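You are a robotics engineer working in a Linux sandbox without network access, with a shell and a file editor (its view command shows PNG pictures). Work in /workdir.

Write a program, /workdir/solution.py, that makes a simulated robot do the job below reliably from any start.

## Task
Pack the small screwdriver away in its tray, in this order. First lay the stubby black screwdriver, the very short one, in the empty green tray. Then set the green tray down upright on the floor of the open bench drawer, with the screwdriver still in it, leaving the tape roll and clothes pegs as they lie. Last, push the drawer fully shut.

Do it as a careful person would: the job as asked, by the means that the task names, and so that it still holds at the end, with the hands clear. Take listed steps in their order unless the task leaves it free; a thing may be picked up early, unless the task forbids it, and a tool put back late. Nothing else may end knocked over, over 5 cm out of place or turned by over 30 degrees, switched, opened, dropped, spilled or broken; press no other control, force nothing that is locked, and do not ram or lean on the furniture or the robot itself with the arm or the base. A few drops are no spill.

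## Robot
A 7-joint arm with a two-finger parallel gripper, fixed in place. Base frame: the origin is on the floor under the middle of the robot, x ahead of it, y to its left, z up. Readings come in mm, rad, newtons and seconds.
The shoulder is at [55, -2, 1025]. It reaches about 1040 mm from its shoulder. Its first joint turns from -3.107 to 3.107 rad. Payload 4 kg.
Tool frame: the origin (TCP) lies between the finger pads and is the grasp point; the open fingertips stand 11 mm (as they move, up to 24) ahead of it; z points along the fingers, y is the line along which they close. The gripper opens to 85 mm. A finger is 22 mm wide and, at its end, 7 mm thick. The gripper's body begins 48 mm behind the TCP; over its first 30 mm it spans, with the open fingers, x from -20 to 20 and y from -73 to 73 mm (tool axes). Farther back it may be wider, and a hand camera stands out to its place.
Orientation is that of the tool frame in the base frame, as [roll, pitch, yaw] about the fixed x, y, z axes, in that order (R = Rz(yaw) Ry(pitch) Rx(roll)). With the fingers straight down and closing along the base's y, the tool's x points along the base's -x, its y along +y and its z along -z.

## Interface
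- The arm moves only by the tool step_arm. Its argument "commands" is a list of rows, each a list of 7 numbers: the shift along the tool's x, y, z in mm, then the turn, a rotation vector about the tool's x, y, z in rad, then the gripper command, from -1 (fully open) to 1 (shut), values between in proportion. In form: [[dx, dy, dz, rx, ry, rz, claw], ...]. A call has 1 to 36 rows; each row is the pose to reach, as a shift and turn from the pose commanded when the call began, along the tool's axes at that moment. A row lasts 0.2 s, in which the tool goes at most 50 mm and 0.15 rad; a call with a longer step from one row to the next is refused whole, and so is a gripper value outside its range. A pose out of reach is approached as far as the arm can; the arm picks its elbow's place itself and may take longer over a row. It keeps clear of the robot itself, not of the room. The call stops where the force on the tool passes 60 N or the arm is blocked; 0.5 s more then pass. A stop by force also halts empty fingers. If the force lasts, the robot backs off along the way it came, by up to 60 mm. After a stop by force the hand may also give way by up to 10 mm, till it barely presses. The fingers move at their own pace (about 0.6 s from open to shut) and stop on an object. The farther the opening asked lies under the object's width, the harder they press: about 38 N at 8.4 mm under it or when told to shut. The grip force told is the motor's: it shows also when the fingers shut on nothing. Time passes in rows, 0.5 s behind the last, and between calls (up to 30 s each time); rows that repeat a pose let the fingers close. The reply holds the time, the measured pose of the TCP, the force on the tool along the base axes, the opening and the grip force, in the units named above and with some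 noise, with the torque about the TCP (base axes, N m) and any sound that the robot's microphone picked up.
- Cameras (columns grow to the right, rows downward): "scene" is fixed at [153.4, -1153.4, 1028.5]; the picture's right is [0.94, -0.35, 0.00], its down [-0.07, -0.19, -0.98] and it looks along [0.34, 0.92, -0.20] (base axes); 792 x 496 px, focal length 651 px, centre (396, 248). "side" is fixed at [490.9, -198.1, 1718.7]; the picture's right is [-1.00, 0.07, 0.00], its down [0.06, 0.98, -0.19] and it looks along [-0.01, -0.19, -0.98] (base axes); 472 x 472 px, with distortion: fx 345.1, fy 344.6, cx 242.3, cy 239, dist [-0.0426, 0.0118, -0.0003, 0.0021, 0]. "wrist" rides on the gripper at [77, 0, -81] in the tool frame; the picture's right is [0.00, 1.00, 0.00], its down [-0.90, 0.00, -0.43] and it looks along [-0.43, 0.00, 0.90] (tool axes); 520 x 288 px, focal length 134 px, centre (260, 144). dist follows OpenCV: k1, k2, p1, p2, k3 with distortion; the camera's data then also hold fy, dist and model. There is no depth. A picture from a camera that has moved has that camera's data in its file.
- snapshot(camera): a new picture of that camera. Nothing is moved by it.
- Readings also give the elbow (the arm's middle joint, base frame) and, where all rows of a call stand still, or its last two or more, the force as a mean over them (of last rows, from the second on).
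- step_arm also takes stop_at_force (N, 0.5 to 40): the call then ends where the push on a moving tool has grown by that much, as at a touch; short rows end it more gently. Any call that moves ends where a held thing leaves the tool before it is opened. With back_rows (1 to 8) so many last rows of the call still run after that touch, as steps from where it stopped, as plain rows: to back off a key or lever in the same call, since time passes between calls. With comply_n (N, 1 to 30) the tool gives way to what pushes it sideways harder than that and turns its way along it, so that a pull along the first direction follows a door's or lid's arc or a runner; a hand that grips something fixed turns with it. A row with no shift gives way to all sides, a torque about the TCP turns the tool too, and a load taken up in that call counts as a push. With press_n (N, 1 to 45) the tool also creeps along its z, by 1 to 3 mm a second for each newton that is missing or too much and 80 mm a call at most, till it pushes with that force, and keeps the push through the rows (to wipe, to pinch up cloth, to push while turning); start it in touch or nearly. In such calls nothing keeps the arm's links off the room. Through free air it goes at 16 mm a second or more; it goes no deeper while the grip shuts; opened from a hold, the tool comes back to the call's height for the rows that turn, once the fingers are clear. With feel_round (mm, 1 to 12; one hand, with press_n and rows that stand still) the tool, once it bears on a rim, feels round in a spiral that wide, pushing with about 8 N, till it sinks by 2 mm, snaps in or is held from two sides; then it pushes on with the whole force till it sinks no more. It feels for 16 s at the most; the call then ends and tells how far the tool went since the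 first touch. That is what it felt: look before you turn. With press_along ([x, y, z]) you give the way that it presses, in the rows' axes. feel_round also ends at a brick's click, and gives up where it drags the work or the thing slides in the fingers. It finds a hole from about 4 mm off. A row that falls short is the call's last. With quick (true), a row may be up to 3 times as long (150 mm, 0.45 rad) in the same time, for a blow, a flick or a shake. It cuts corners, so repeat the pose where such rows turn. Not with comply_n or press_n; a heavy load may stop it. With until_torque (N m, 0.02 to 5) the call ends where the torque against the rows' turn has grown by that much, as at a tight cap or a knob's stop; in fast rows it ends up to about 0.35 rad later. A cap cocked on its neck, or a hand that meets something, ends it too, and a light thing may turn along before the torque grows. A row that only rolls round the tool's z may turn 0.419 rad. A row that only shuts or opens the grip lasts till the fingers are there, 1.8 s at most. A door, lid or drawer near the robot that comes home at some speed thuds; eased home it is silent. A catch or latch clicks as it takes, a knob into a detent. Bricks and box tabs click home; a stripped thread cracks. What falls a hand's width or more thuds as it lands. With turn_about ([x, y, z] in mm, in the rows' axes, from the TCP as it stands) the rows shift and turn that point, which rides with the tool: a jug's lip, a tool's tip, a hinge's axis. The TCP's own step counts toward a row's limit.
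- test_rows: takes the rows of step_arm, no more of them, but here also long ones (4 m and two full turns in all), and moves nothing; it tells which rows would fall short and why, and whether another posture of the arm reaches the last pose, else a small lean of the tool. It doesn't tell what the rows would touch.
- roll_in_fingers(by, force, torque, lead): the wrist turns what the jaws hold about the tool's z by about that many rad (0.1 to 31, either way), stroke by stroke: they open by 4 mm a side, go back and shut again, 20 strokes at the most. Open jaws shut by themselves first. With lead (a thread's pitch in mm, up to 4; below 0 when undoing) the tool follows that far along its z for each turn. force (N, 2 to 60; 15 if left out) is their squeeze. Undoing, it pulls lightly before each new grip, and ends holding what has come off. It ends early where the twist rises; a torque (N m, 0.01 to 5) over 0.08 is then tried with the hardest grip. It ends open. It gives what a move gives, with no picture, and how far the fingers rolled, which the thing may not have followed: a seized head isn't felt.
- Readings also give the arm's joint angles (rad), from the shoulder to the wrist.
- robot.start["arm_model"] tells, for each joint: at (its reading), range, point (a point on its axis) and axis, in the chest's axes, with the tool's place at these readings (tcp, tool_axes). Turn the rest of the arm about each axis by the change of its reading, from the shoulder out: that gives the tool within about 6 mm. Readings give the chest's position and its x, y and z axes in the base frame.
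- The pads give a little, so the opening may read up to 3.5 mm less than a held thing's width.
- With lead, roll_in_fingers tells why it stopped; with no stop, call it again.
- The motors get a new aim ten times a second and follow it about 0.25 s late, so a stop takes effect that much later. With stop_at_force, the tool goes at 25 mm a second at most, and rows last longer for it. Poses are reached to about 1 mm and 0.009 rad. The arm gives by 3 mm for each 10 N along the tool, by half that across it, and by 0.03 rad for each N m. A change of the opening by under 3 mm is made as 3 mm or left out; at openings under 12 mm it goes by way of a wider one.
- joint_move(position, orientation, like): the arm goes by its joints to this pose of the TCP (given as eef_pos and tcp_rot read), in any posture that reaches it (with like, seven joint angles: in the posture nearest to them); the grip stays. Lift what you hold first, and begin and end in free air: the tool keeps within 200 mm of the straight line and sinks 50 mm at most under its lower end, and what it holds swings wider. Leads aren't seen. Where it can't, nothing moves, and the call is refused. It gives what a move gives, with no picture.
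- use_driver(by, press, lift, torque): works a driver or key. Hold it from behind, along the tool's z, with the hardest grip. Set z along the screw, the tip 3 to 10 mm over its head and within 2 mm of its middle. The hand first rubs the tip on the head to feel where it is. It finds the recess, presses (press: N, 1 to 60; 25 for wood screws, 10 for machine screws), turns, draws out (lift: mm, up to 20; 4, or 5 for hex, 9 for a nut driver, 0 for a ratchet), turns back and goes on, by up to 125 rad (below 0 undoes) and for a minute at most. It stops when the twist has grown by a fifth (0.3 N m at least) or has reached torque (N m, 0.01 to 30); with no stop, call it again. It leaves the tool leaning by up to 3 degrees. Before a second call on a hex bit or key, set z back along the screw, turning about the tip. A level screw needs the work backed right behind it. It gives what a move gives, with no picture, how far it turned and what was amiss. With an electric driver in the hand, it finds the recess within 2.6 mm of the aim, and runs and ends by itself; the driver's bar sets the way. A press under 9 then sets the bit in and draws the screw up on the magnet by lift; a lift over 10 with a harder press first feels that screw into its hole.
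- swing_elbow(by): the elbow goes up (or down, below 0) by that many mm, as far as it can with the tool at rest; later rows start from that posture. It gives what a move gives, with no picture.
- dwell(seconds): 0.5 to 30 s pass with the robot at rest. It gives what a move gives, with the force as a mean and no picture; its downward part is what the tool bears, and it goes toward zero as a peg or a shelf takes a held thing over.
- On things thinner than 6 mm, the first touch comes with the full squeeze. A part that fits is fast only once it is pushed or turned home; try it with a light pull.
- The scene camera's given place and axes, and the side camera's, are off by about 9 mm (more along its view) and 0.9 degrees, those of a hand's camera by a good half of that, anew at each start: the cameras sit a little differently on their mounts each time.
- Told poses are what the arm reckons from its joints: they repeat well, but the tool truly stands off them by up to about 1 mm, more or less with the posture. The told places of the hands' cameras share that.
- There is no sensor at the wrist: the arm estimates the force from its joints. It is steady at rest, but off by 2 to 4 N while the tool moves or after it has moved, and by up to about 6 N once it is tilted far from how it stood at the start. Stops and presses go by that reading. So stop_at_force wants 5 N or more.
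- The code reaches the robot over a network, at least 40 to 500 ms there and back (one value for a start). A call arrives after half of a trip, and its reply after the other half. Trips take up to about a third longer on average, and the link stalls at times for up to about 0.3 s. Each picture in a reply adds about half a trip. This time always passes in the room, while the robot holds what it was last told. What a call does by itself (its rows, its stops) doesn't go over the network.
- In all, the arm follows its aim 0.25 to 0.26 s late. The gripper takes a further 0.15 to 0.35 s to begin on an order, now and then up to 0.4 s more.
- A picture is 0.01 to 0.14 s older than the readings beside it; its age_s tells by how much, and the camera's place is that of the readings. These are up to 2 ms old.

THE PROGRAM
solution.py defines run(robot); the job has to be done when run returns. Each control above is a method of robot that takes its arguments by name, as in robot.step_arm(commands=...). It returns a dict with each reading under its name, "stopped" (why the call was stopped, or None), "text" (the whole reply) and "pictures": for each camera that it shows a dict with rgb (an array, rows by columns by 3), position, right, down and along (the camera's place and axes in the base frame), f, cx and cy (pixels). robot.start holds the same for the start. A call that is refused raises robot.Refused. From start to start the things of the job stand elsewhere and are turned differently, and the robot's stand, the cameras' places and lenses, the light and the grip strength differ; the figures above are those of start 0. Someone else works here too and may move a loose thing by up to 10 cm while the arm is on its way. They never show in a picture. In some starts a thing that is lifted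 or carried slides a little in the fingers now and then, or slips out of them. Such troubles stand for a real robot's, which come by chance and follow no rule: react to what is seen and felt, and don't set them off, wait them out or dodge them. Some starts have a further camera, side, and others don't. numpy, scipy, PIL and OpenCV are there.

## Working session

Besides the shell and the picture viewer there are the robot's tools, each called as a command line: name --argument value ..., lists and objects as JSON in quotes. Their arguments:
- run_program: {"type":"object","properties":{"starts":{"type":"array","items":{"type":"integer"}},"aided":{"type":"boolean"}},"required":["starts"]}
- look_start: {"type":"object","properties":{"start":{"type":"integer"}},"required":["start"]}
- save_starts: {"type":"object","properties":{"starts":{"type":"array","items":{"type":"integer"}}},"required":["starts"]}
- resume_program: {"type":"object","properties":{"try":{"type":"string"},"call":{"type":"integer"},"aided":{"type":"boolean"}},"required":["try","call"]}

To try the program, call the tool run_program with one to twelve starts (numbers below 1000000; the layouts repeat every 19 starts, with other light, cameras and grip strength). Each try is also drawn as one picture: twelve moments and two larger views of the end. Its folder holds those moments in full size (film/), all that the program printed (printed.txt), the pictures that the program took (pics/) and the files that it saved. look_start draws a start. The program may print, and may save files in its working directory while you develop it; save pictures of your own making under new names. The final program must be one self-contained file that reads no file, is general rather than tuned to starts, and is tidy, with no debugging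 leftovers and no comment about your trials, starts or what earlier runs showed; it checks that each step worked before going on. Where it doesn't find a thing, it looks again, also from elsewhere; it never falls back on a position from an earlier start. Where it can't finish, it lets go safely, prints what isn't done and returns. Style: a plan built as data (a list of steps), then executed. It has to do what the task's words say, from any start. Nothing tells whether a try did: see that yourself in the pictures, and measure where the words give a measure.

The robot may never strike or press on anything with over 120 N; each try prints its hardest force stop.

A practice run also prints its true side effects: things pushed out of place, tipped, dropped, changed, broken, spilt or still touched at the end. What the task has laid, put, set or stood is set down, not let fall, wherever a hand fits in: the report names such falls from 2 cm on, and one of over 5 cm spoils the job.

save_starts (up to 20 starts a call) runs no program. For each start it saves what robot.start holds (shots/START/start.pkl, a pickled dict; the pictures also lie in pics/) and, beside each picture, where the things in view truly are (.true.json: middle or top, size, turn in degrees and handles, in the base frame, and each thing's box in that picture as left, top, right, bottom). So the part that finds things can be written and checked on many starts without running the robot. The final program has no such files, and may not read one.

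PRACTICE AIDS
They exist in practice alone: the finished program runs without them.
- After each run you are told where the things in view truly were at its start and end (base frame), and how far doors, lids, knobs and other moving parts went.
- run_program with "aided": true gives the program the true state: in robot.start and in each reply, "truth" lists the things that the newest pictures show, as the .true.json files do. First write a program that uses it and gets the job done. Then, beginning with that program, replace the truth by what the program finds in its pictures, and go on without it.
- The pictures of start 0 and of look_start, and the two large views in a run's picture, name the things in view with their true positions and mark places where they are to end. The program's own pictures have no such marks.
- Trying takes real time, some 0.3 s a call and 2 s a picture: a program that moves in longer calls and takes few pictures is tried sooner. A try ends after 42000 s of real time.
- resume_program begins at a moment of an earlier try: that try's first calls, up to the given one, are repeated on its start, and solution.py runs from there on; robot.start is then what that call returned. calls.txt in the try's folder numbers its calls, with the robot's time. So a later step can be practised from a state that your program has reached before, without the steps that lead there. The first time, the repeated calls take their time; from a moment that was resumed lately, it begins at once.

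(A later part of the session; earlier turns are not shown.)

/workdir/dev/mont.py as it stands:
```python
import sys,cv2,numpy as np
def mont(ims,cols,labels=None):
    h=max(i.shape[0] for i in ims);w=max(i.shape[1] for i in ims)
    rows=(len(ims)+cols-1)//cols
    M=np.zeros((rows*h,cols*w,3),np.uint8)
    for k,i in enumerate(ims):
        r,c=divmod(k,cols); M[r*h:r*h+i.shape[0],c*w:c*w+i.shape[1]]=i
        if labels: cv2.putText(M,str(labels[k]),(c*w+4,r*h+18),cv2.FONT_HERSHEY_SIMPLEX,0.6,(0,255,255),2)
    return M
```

View /workdir/dev/side0.png

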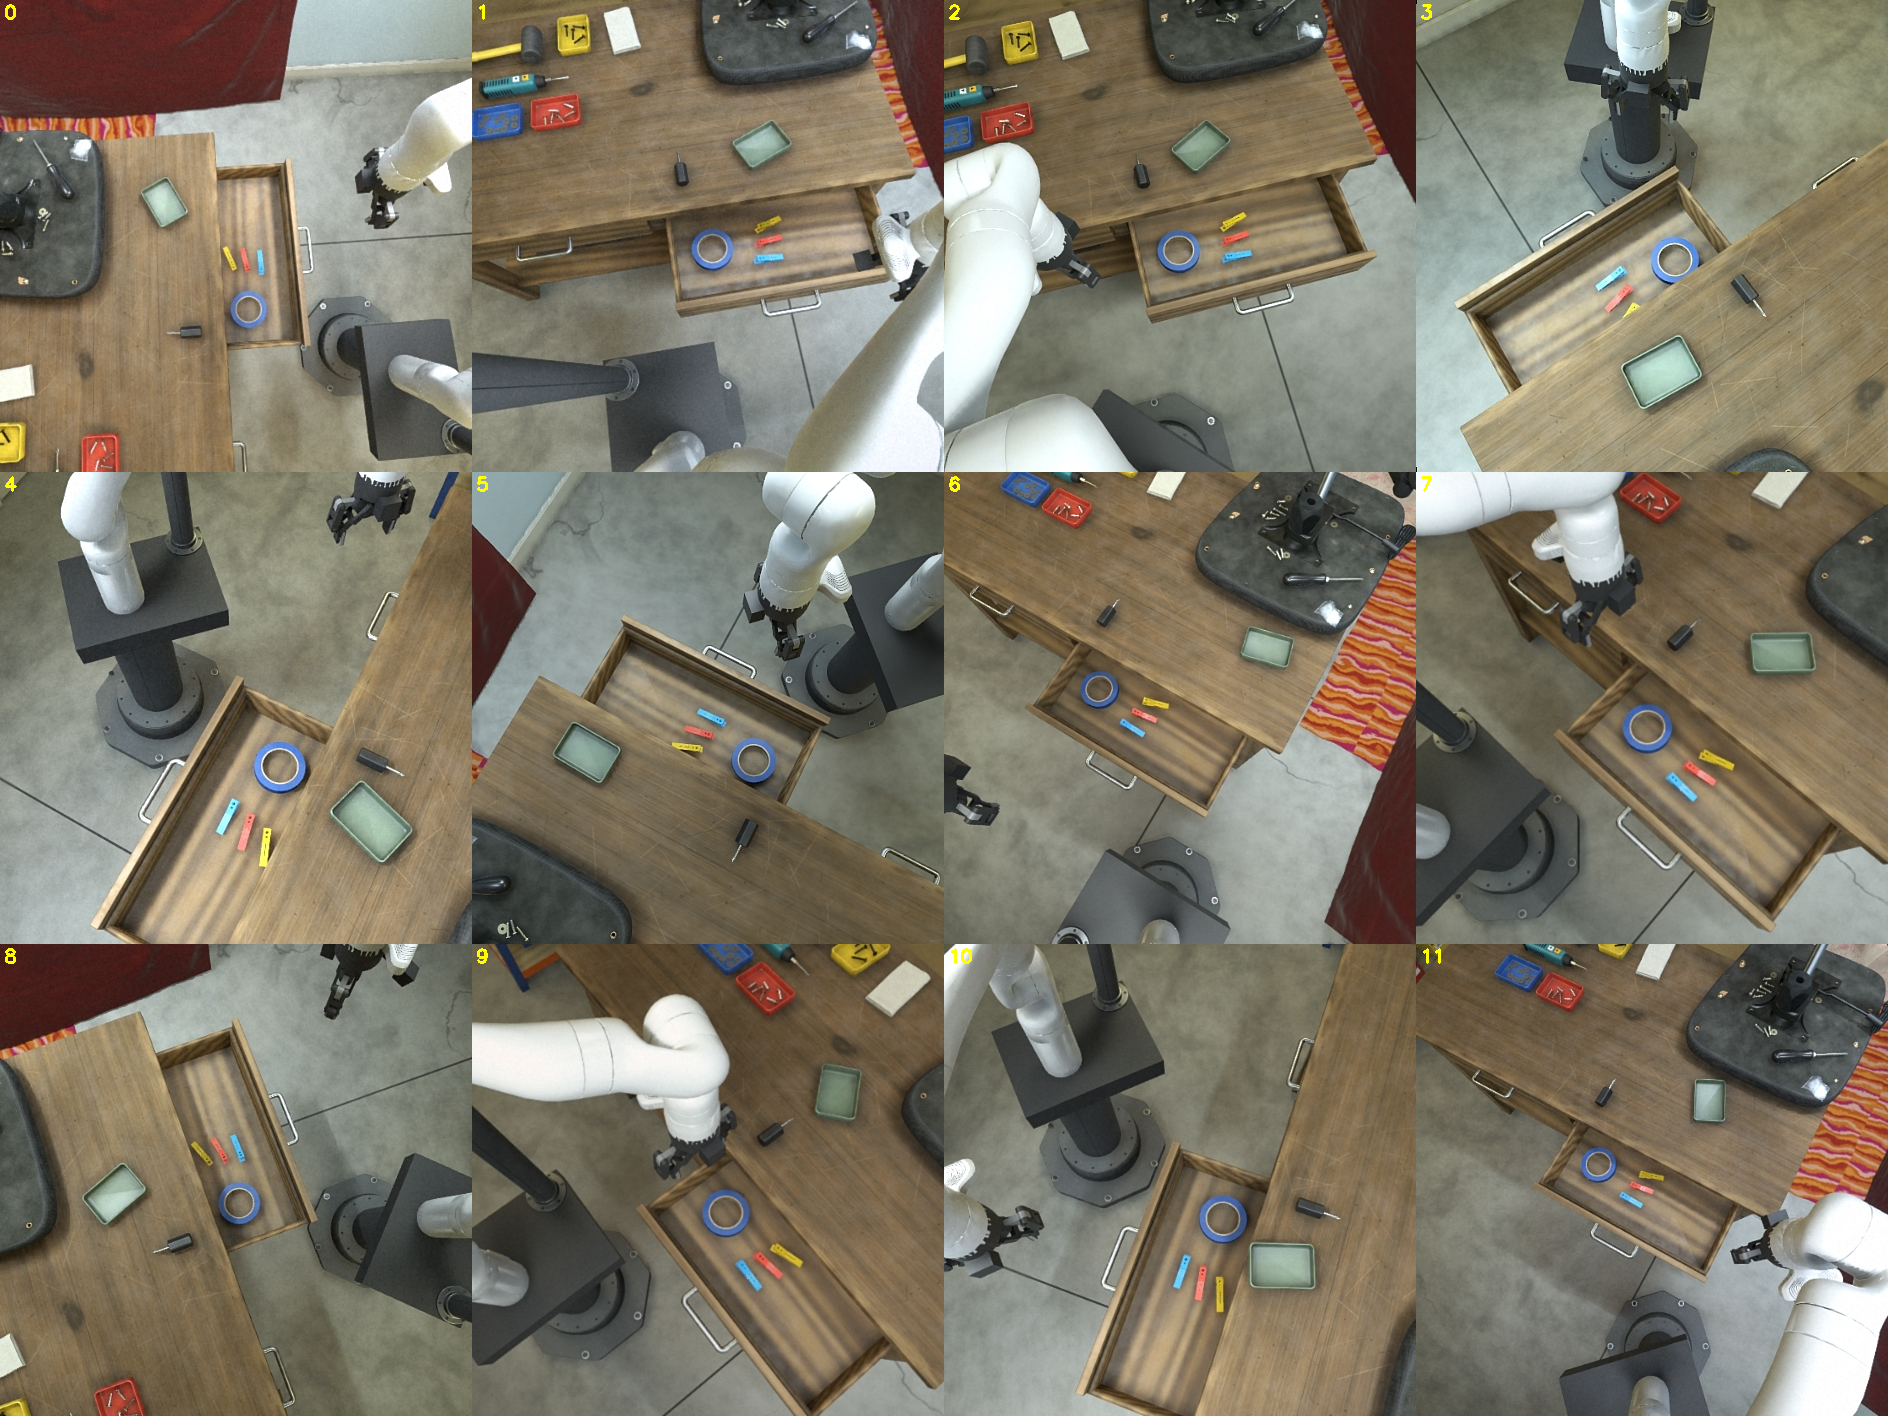

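View /workdir/dev/scene0.png

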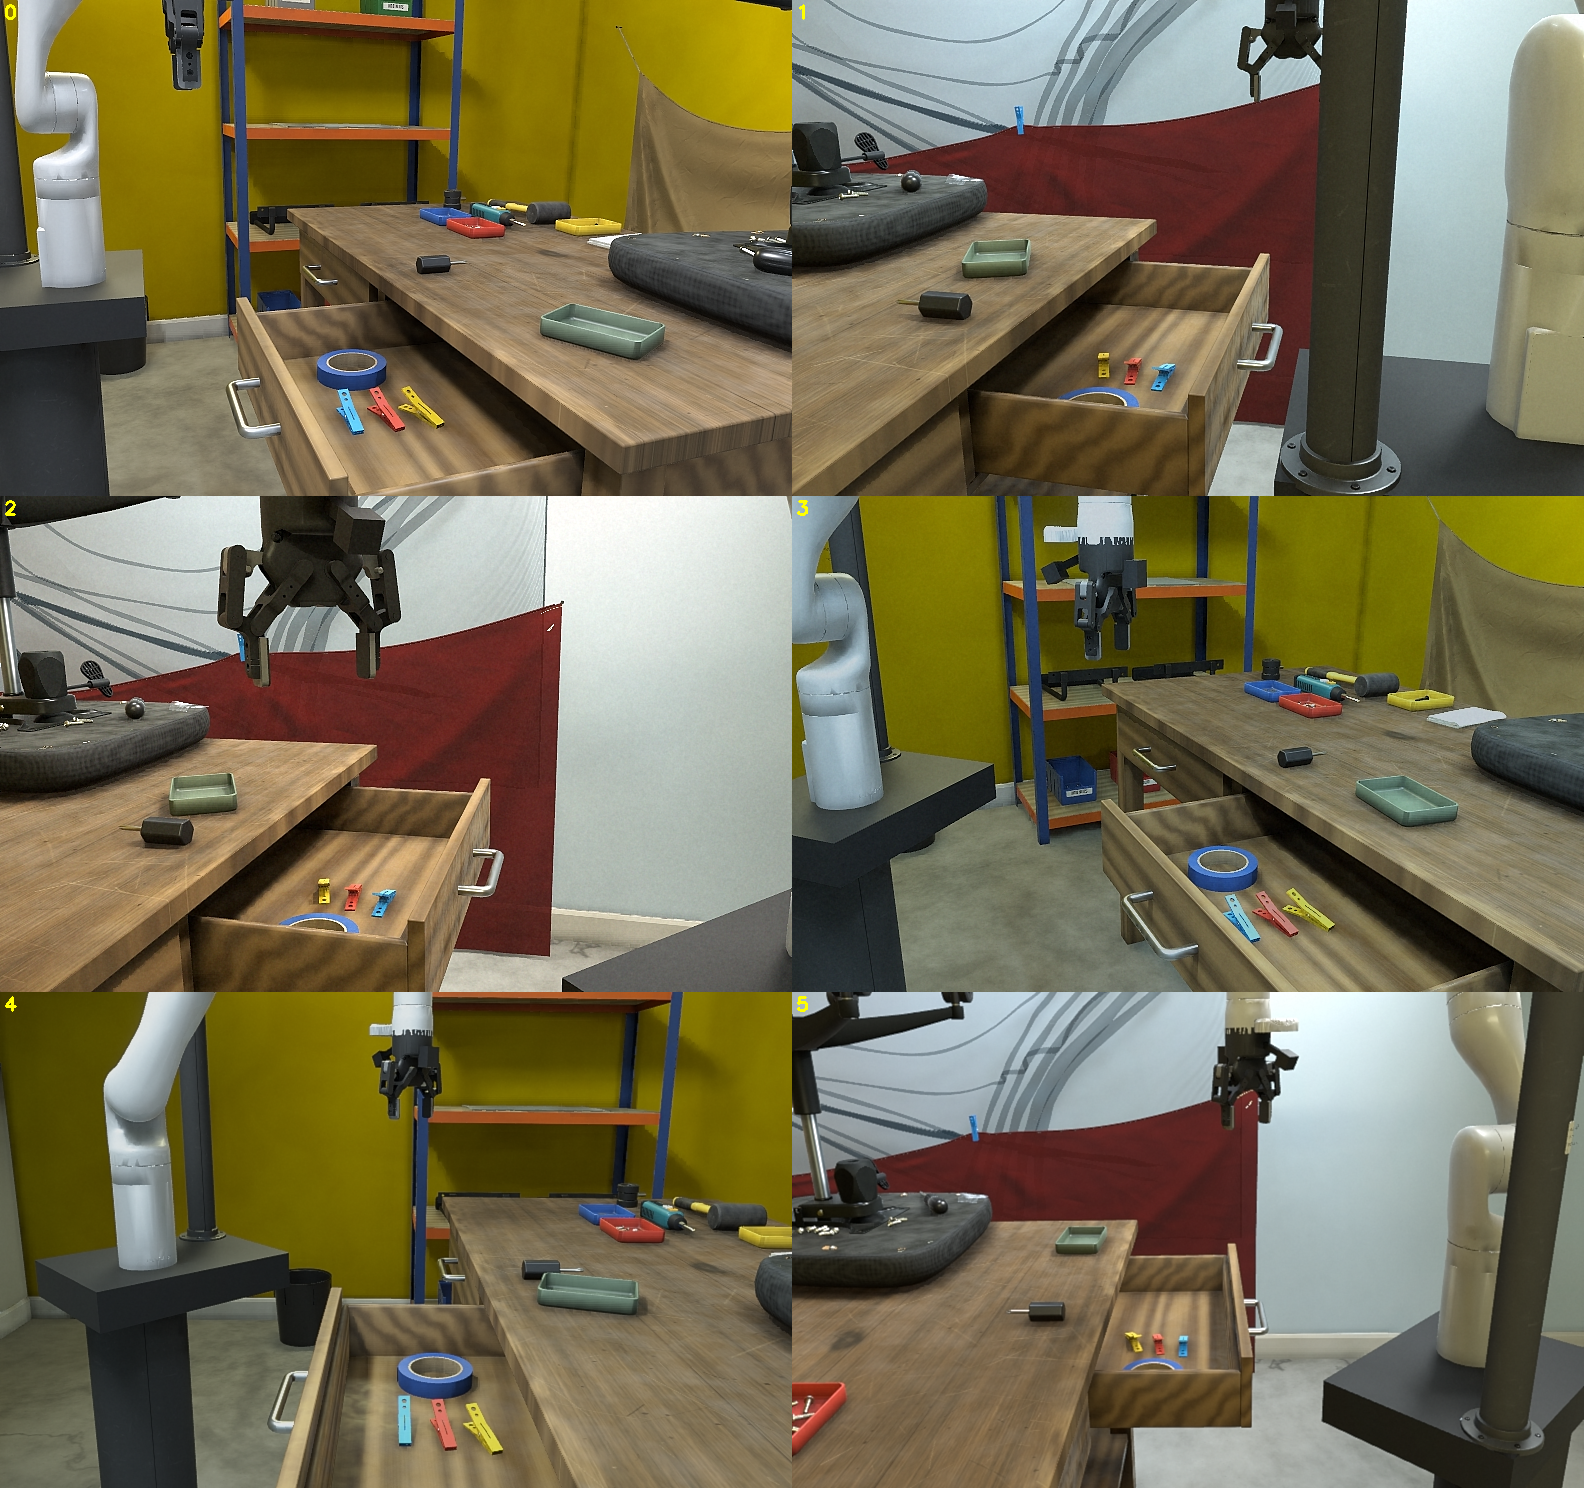

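View /workdir/dev/wrist.png

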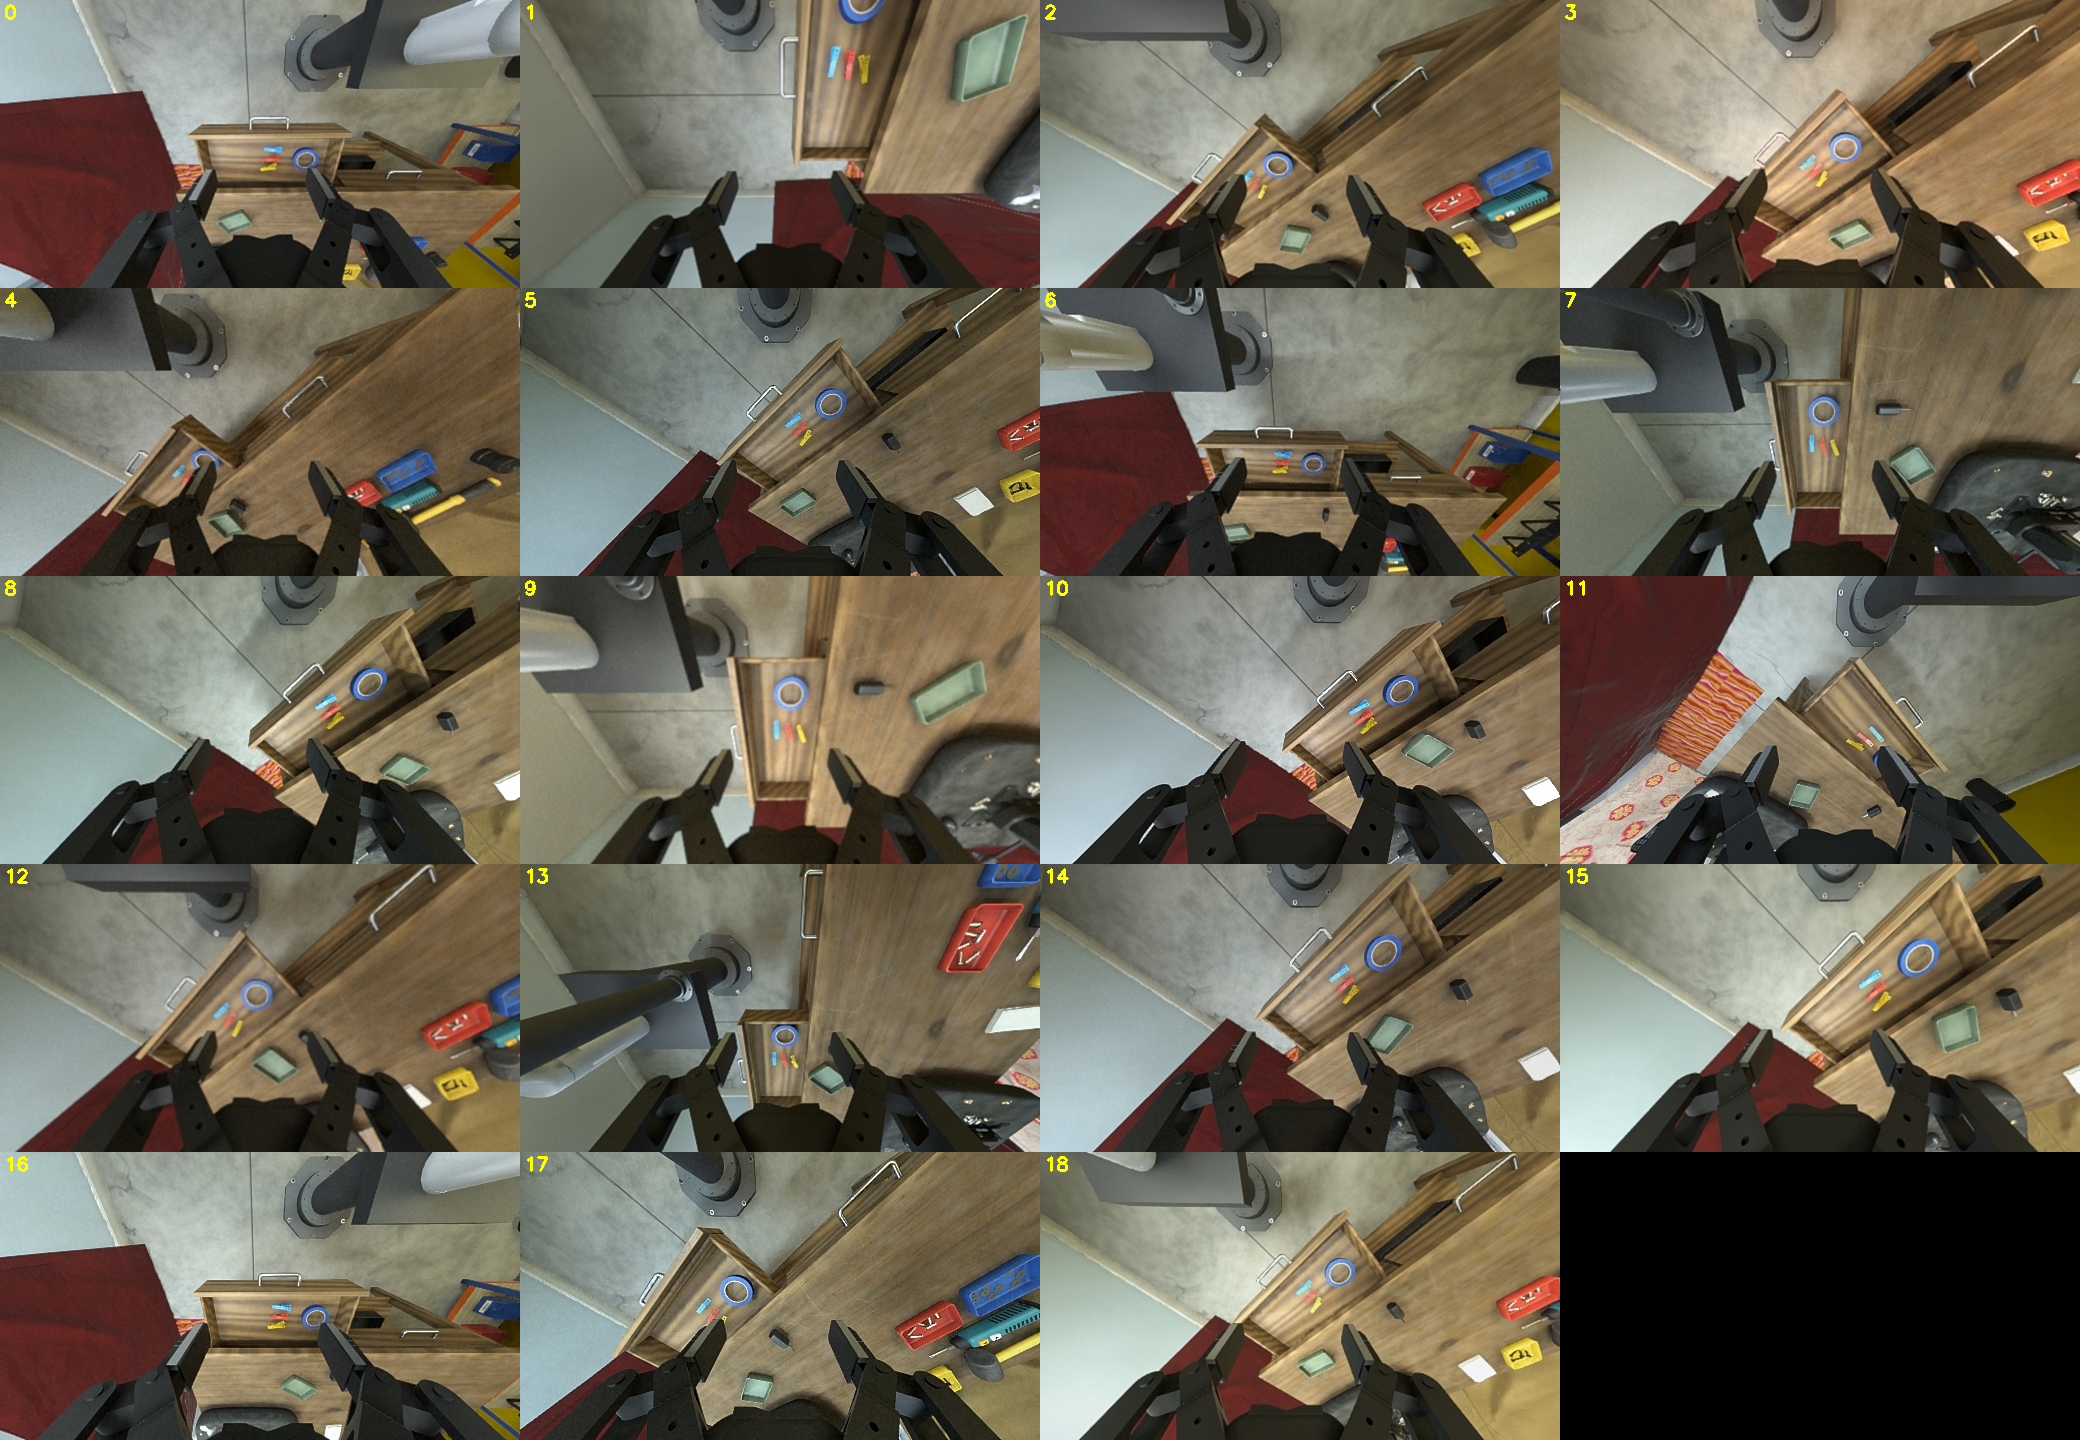

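View /workdir/dev/scene1.png

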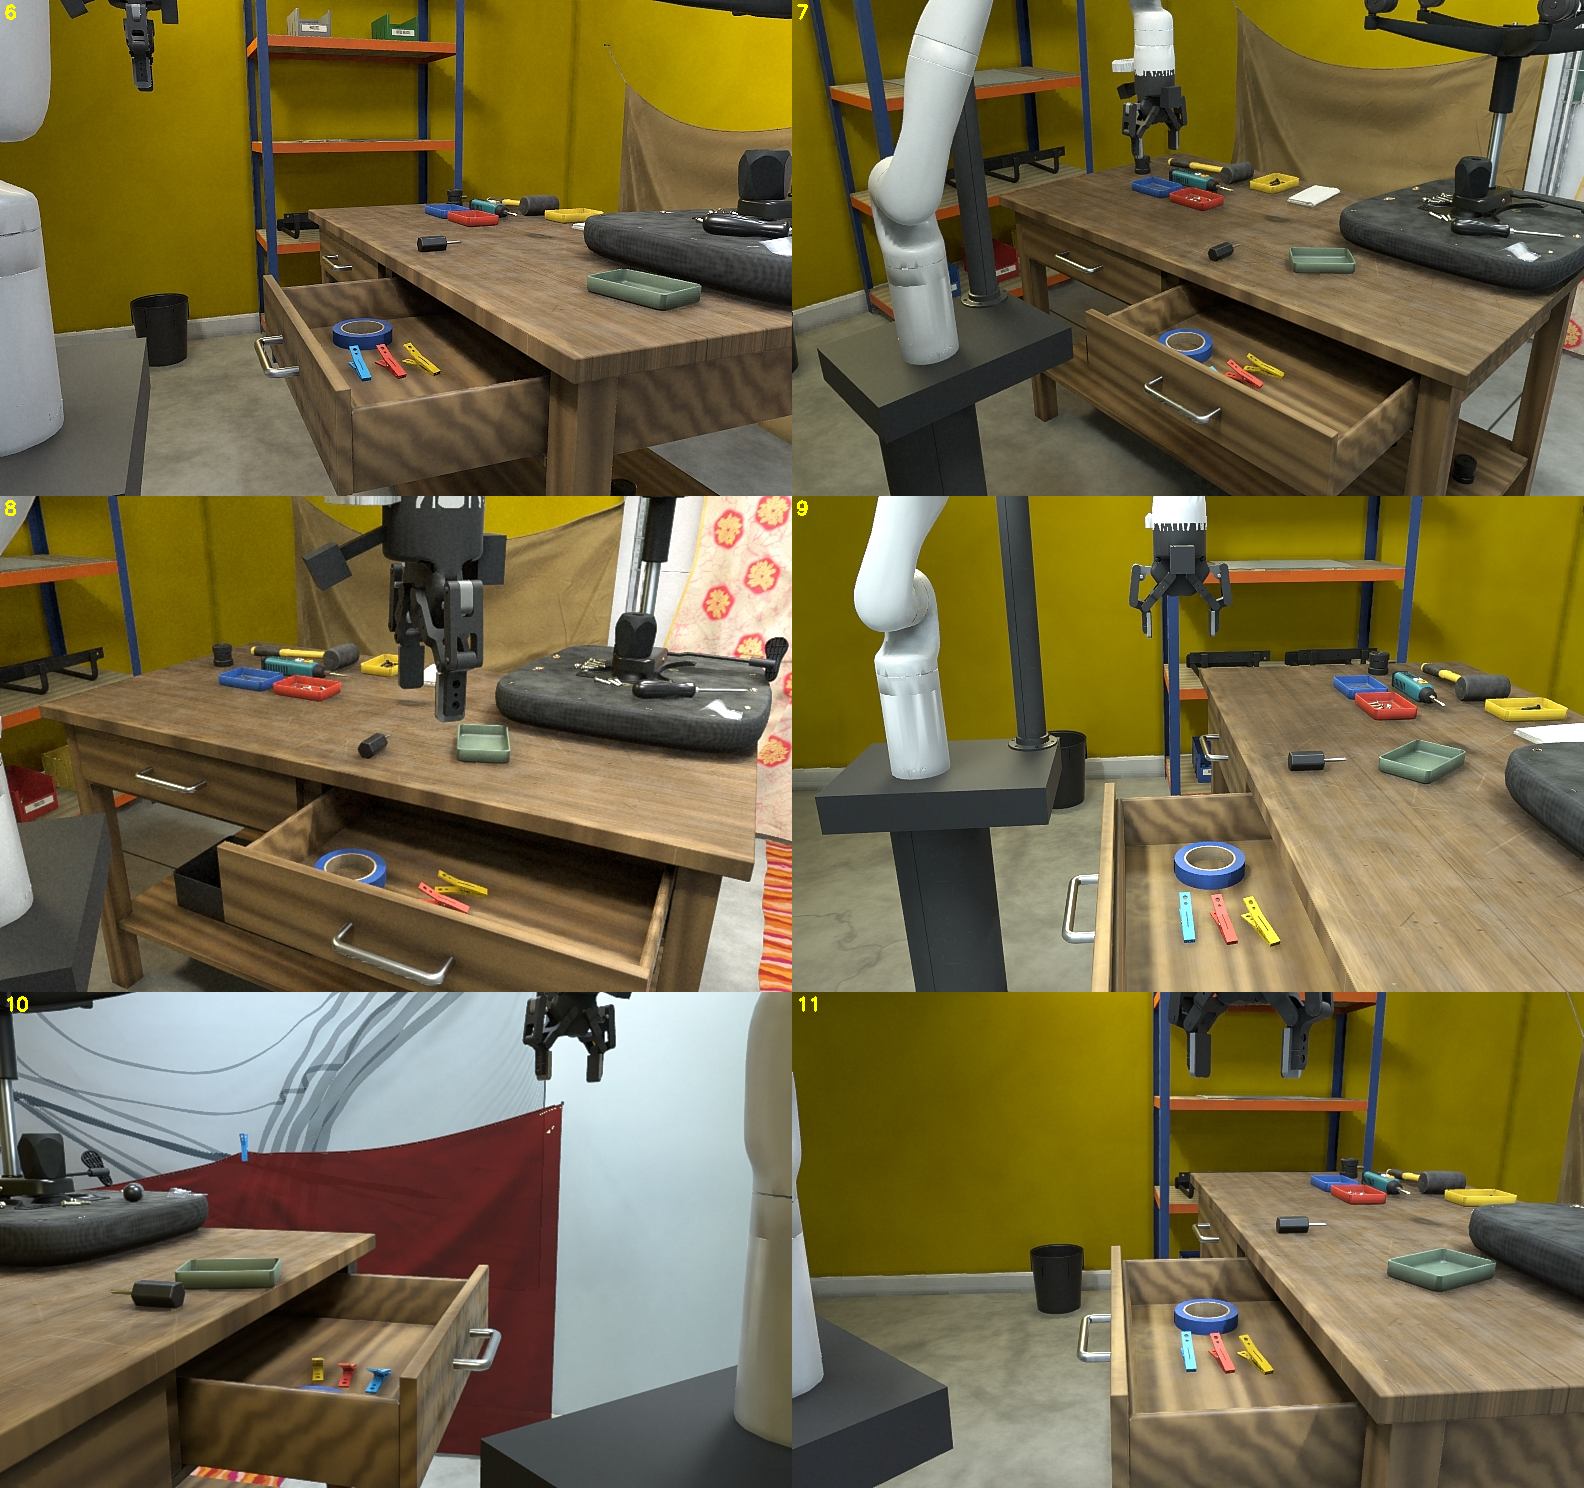

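View /workdir/dev/scene2.png

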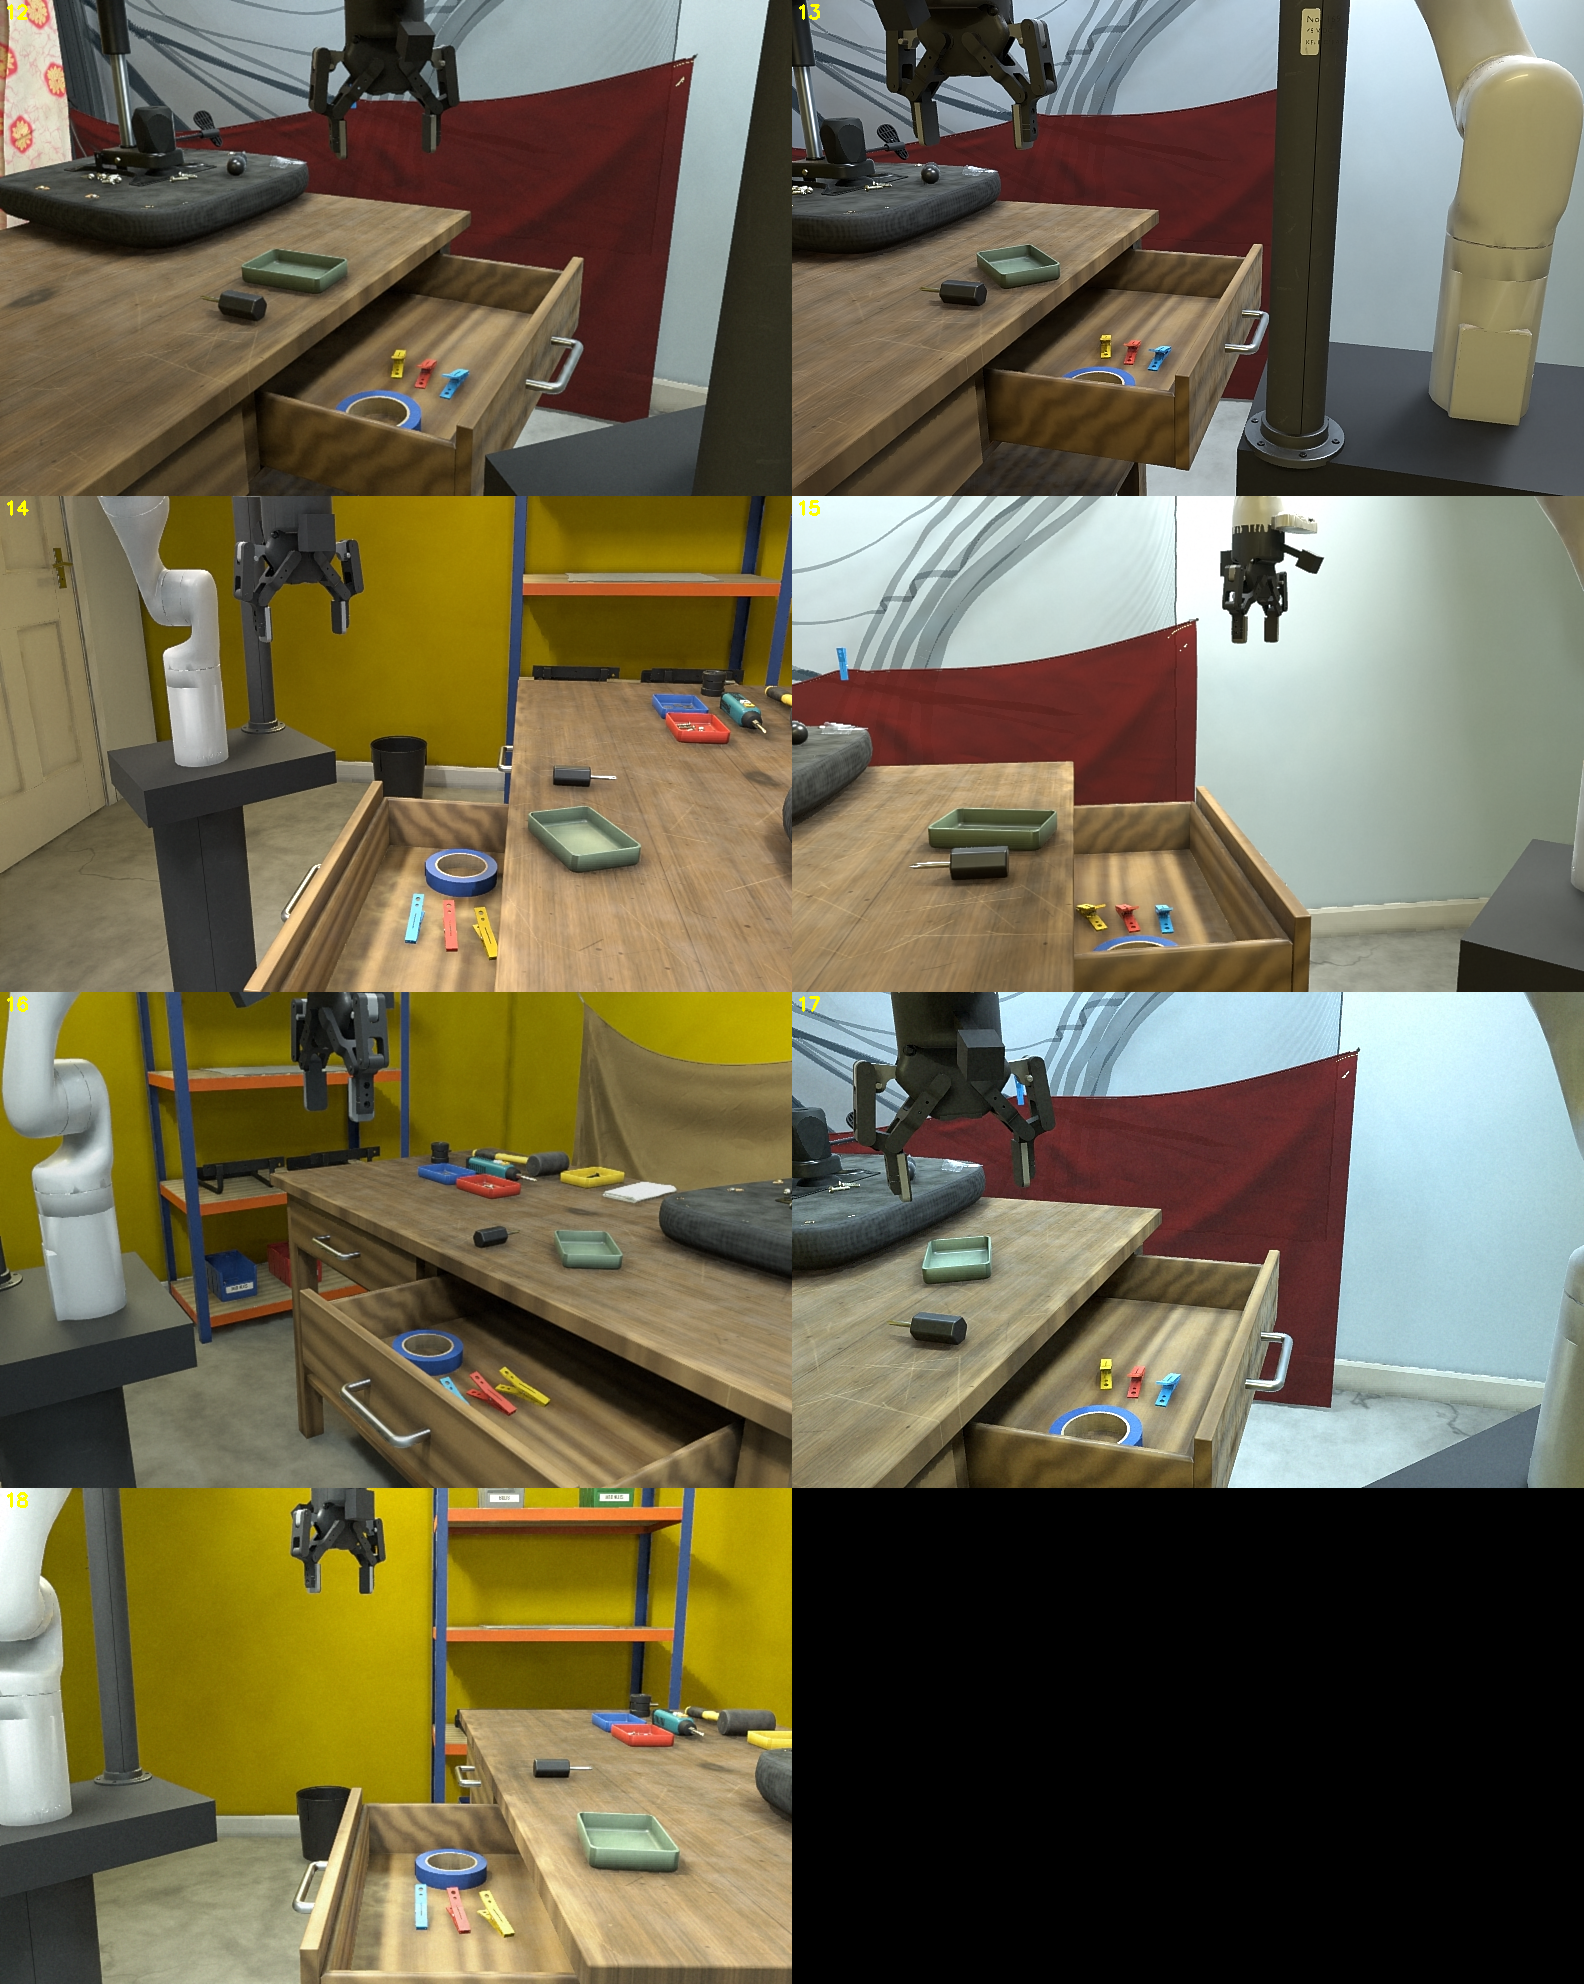

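save_starts --starts '[19,20,21,22,23,24,25,26,27,28,29,30,31,32,33,34,35,36,37]'

```text
shots/19: start.pkl, pics/000_scene.true.json, pics/000_wrist.true.json, pics/000_side.true.json
shots/20: start.pkl, pics/000_scene.true.json, pics/000_wrist.true.json, pics/000_side.true.json
shots/21: start.pkl, pics/000_scene.true.json, pics/000_wrist.true.json, pics/000_side.true.json
shots/22: start.pkl, pics/000_scene.true.json, pics/000_wrist.true.json, pics/000_side.true.json
shots/23: start.pkl, pics/000_scene.true.json, pics/000_wrist.true.json, pics/000_side.true.json
shots/24: start.pkl, pics/000_scene.true.json, pics/000_wrist.true.json, pics/000_side.true.json
shots/25: start.pkl, pics/000_scene.true.json, pics/000_wrist.true.json, pics/000_side.true.json
shots/26: start.pkl, pics/000_scene.true.json, pics/000_wrist.true.json, pics/000_side.true.json
shots/27: start.pkl, pics/000_scene.true.json, pics/000_wrist.true.json, pics/000_side.true.json
shots/28: start.pkl, pics/000_scene.true.json, pics/000_wrist.true.json, pics/000_side.true.json
shots/29: start.pkl, pics/000_scene.true.json, pics/000_wrist.true.json, pics/000_side.true.json
shots/30: start.pkl, pics/000_scene.true.json, pics/000_wrist.true.json, pics/000_side.true.json
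shots/31: start.pkl, pics/000_scene.true.json, pics/000_wrist.true.json, pics/000_side.true.json
shots/32: start.pkl, pics/000_scene.true.json, pics/000_wrist.true.json, pics/000_side.true.json
shots/33: start.pkl, pics/000_scene.true.json, pics/000_wrist.true.json, pics/000_side.true.json
shots/34: start.pkl, pics/000_scene.true.json, pics/000_wrist.true.json, pics/000_side.true.json
shots/35: start.pkl, pics/000_scene.true.json, pics/000_wrist.true.json, pics/000_side.true.json
shots/36: start.pkl, pics/000_scene.true.json, pics/000_wrist.true.json, pics/000_side.true.json
shots/37: start.pkl, pics/000_scene.true.json, pics/000_wrist.true.json, pics/000_side.true.json
```

```bash
cd /workdir && cat > dev/common.py <<'E'
import pickle,json,numpy as np,cv2,sys,os
sys.path.insert(0,'/workdir/dev'); sys.path.insert(0,'/workdir')
from mont import mont
np.set_printoptions(precision=1,suppress=True,linewidth=170)
def start(i): return pickle.load(open(f'/workdir/shots/{i}/start.pkl','rb'))
def truth(i):
    seen={}
    for c in ('scene','wrist','side'):
        p=f'/workdir/shots/{i}/pics/000_{c}.true.json'
        if os.path.exists(p):
            for o in json.load(open(p))['things']: seen.setdefault(o['name'],o)
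    return seen
def bench(t):
    """origin: handle of the open drawer, on the floor; u into the bench, v to the left"""
    d=t['right bench drawer']; yaw=np.radians(t['the right bench drawer']['yaw']+90)
    R=np.array([[np.cos(yaw),-np.sin(yaw),0],[np.sin(yaw),np.cos(yaw),0],[0,0,1]])
    o=np.array(d['handles'][0],float); o[2]=0
    return o,R,yaw
def proj(c,P):
    d=np.asarray(P,float)-c['position']
    z=d@c['along']; x=d@c['right']/z; y=d@c['down']/z
    if 'dist' in c:
        k1,k2,p1,p2,k3=c['dist']; r=x*x+y*y; g=1+r*(k1+r*(k2+r*k3))
        x,y=x*g+2*p1*x*y+p2*(r+2*x*x), y*g+p1*(r+2*y*y)+2*p2*x*y
    return np.stack([c['cx']+c['f']*x,c['cy']+c.get('fy',c['f'])*y],-1)
def ray(c,px):
    px=np.asarray(px,float)
    x=(px[...,0]-c['cx'])/c['f']; y=(px[...,1]-c['cy'])/c.get('fy',c['f'])
    return x[...,None]*c['right']+y[...,None]*c['down']+c['along']
def onz(c,px,z):
    r=ray(c,px); return c['position']+r*((z-c['position'][2])/r[...,2])[...,None]
E
python3 -c "
import sys; sys.path.insert(0,'dev')
from common import *
for i in range(38):
    s=start(i);t=truth(i);o,R,yaw=bench(t)
    B=lambda p:(np.array(p)-o)@R
    tr=t['green parts tray'];sd=t['stubby screwdriver']
    print(i,'yaw',round(np.degrees(yaw)),'robot',B([0,0,0])[:2],'tray',B(tr['centre'])[:2],round((tr['yaw']-np.degrees(yaw))%180),'r',round(np.hypot(tr['centre'][0]-60,tr['centre'][1])),'sd',B(sd['handles'][0])[:2],round(np.hypot(sd['handles'][0][0]-60,sd['handles'][0][1])),'tcp',B(s['eef_pos']),'chest',s['chest position'][2],'q7',s['joint angles'][6],'cam',B(s['pictures']['scene']['position']), [k for k,p in s['pictures'].items() if 'dist' in p])
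"
```

```text
0 yaw 0 robot [-264.  371.] tray [ 430. -150.] 117 r 821 sd [368. 221.] 591 tcp [ -45.9  -34.  1054.4] chest 1024.9 q7 -1.939 cam [-110.6 -782.4 1028.5] ['side']
1 yaw 90 robot [-264.  371.] tray [417.   4.] 113 r 747 sd [368. 221.] 638 tcp [  -1.9 -104.7 1001.1] chest 1024.7 q7 2.44 cam [ -81.9  876.8 1031. ] ['side']
2 yaw 45 robot [-364.2  371.2] tray [413.7  58.7] 120 r 783 sd [368.4 221.3] 698 tcp [105.3 388.7 978.5] chest 1024.8 q7 2.203 cam [-102.5  912.7 1024.2] ['side']
3 yaw 45 robot [-364.2  420.7] tray [405.2  -6.4] 83 r 822 sd [367.7 220.6] 707 tcp [ 35.3 214.6 973.9] chest 1024.5 q7 2.442 cam [-270.  -695.2 1133.5] ['side']
4 yaw 45 robot [-314.7  371.2] tray [409.4 111. ] 161 r 716 sd [367.  221.3] 648 tcp [174.3 524.  988. ] chest 1024.8 q7 1.955 cam [ 136.3 -791.  1036.7] ['side']
5 yaw 45 robot [-314.7  371.2] tray [ 377.6 -172.5] 88 r 821 sd [367.  221.3] 648 tcp [  37.9   76.7 1050.1] chest 1024.8 q7 2.66 cam [ 106.1 1238.1 1208.6] ['side']
6 yaw 0 robot [-314. -329.] tray [ 511. -207.] 103 r 775 sd [368. 221.] 830 tcp [-137.5   95.7 1059.4] chest 1025.0 q7 1.806 cam [-113.7 -882.2  986.6] ['side']
7 yaw 90 robot [-264.  371.] tray [484.  36.] 133 r 797 sd [368. 221.] 638 tcp [ 198.1  239.8 1023.2] chest 1024.7 q7 1.703 cam [-665.8 -691.6 1315.3] ['side']
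8 yaw 45 robot [-264.5  421.4] tray [475.2  59.4] 21 r 767 sd [367.  221.3] 610 tcp [ -91.4  -93.6 1027.3] chest 1024.8 q7 -2.388 cam [-547.5 -303.3 1170.7] ['side']
9 yaw 90 robot [-264.  371.] tray [556. 205.] 39 r 827 sd [368. 221.] 638 tcp [166.3 206.7 984.3] chest 1024.8 q7 1.813 cam [  87.6 -798.5 1144.2] ['side']
10 yaw 45 robot [-314.   421.4] tray [347.2  87. ] 18 r 684 sd [368.4 221.3] 659 tcp [ -90.   -70.4 1030. ] chest 1024.7 q7 -2.459 cam [-108.5  904.4  963.8] ['side']
11 yaw -45 robot [-313.2 -328.8] tray [504.9 -56.6] 26 r 809 sd [368.4 221.3] 816 tcp [ 159.7 -304.7 1029.7] chest 1024.9 q7 -2.307 cam [  48.4 -849.8 1019.6] ['side']
12 yaw 45 robot [-264.5  321. ] tray [381.8  82. ] 1 r 635 sd [367.  221.3] 592 tcp [154.1 243.4 985.9] chest 1024.8 q7 2.379 cam [-141.1  841.5 1105.4] ['side']
13 yaw 90 robot [-264.  371.] tray [359.  89.] 137 r 661 sd [368. 221.] 638 tcp [ 189.   448.1 1007.2] chest 1024.9 q7 1.147 cam [-136.9  958.3 1076.1] ['side']
14 yaw 45 robot [-314.  321.] tray [368.4   3.5] 115 r 697 sd [368.4 221.3] 642 tcp [  44.1  -59.4 1026.4] chest 1024.8 q7 2.649 cam [ 289.5 -785.9 1124.9] ['side']
15 yaw 45 robot [-314.7  371.2] tray [367.   95.5] 167 r 680 sd [367.  221.3] 648 tcp [ 10.4 -64.  989.3] chest 1024.7 q7 -2.663 cam [ 274.6  896.9 1004.7] ['side']
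16 yaw 0 robot [-314.  321.] tray [460.  90.] 52 r 750 sd [368. 221.] 630 tcp [ -62.9  -64.2 1040.6] chest 1024.8 q7 -2.028 cam [-342.1 -623.6 1104.9] ['side']
17 yaw 45 robot [-314.7  371.2] tray [475.2   4.2] 119 r 815 sd [367.  221.3] 648 tcp [229.  359.6 975.1] chest 1024.9 q7 2.297 cam [ -68.7  852.  1093.2] ['side']
18 yaw 45 robot [-413.7   71.4] tray [ 379. -123.] 83 r 765 sd [368.4 221.3] 764 tcp [  44.9  103.6 1050. ] chest 1024.8 q7 2.175 cam [ 144.2 -853.9 1015.8] ['side']
19 yaw 0 robot [-264.  371.] tray [ 430. -150.] 117 r 821 sd [368. 221.] 591 tcp [-183.5  -71.8 1006.6] chest 1024.8 q7 -1.613 cam [ 248.9 -800.8 1083.4] ['side']
20 yaw 90 robot [-264.  371.] tray [417.   4.] 113 r 747 sd [368. 221.] 638 tcp [ 199.3  257.2 1023.7] chest 1024.8 q7 1.665 cam [-285.9 -663.1 1149.1] ['side']
21 yaw 45 robot [-364.2  371.2] tray [413.7  58.7] 120 r 783 sd [368.4 221.3] 698 tcp [-134.7  -99.8 1064. ] chest 1024.9 q7 -2.505 cam [-134.4 1182.7 1184. ] ['side']
22 yaw 45 robot [-364.2  420.7] tray [405.2  -6.4] 83 r 822 sd [367.7 220.6] 707 tcp [  -2.7   14.6 1000.5] chest 1025.0 q7 -2.756 cam [ -81.3 1212.1 1196.3] ['side']
23 yaw 45 robot [-314.7  371.2] tray [409.4 111. ] 161 r 716 sd [367.  221.3] 648 tcp [201.9 448.2 979.1] chest 1024.8 q7 2.112 cam [  80.3 -751.3 1186.5] ['side']
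24 yaw 45 robot [-314.7  371.2] tray [ 377.6 -172.5] 88 r 821 sd [367.  221.3] 648 tcp [ 35.1 -66.  965. ] chest 1024.9 q7 -2.356 cam [ 195.9 -814.2 1053.2] ['side']
25 yaw 0 robot [-314. -329.] tray [ 511. -207.] 103 r 775 sd [368. 221.] 830 tcp [ 229.  -348.   965.4] chest 1024.8 q7 2.655 cam [-196.2  767.1  968.1] ['side']
26 yaw 90 robot [-264.  371.] tray [484.  36.] 133 r 797 sd [368. 221.] 638 tcp [ 91.7 -25.  982.8] chest 1024.7 q7 2.272 cam [-212.7 -658.2 1159.8] ['side']
27 yaw 45 robot [-264.5  421.4] tray [475.9  60.1] 21 r 767 sd [367.7 222. ] 610 tcp [ 181.4  446.9 1001.2] chest 1024.7 q7 2.197 cam [-324.4 -582.5 1162.7] ['side']
28 yaw 90 robot [-264.  371.] tray [556. 205.] 39 r 827 sd [368. 221.] 638 tcp [118.5 -22.6 966.5] chest 1024.8 q7 2.236 cam [-535.3 -371.1 1138.9] ['side']
29 yaw 45 robot [-314.   421.4] tray [347.2  87. ] 18 r 684 sd [368.4 221.3] 659 tcp [-116.7  -84.6  978.2] chest 1024.7 q7 -2.416 cam [147.4 926.2 995. ] ['side']
30 yaw -45 robot [-313.2 -328.8] tray [504.9 -56.6] 26 r 809 sd [368.4 221.3] 816 tcp [157.5 -62.8 968.1] chest 1024.7 q7 -2.48 cam [-351.1  662.8  975.9] ['side']
31 yaw 45 robot [-264.5  321. ] tray [381.8  82. ] 1 r 635 sd [367.  221.3] 592 tcp [132.9  85.8 969. ] chest 1024.8 q7 2.443 cam [ -44.3  833.7 1189.1] ['side']
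32 yaw 90 robot [-264.  371.] tray [359.  89.] 137 r 661 sd [368. 221.] 638 tcp [ 186.4  278.7 1036.7] chest 1024.9 q7 1.632 cam [-110.6  884.1 1038.5] ['side']
33 yaw 45 robot [-314.  321.] tray [367.7   2.8] 115 r 696 sd [368.4 221.3] 642 tcp [146.  316.  990.5] chest 1024.6 q7 2.272 cam [ 317.9 -784.  1110.3] ['side']
34 yaw 45 robot [-314.7  371.2] tray [366.3  94.8] 167 r 680 sd [367.  221.3] 648 tcp [  98.4  441.7 1009. ] chest 1024.8 q7 2.046 cam [ 254.7 -787.6 1085.4] ['side']
35 yaw 0 robot [-314.  321.] tray [460.  90.] 52 r 750 sd [368. 221.] 630 tcp [ 180.2  155.2 1034.9] chest 1024.8 q7 -2.496 cam [-562.1 -341.2 1145.2] ['side']
36 yaw 45 robot [-314.7  371.2] tray [475.2   4.2] 119 r 815 sd [367.  221.3] 648 tcp [  58.9  123.1 1065.6] chest 1024.7 q7 2.47 cam [ 125.4  885.1 1014.8] ['side']
37 yaw 45 robot [-413.7   71.4] tray [ 379. -123.] 83 r 765 sd [368.4 221.3] 764 tcp [ 102.2  -99.4 1023. ] chest 1025.0 q7 2.447 cam [ -53.7 -806.5 1139.6] ['side']
```

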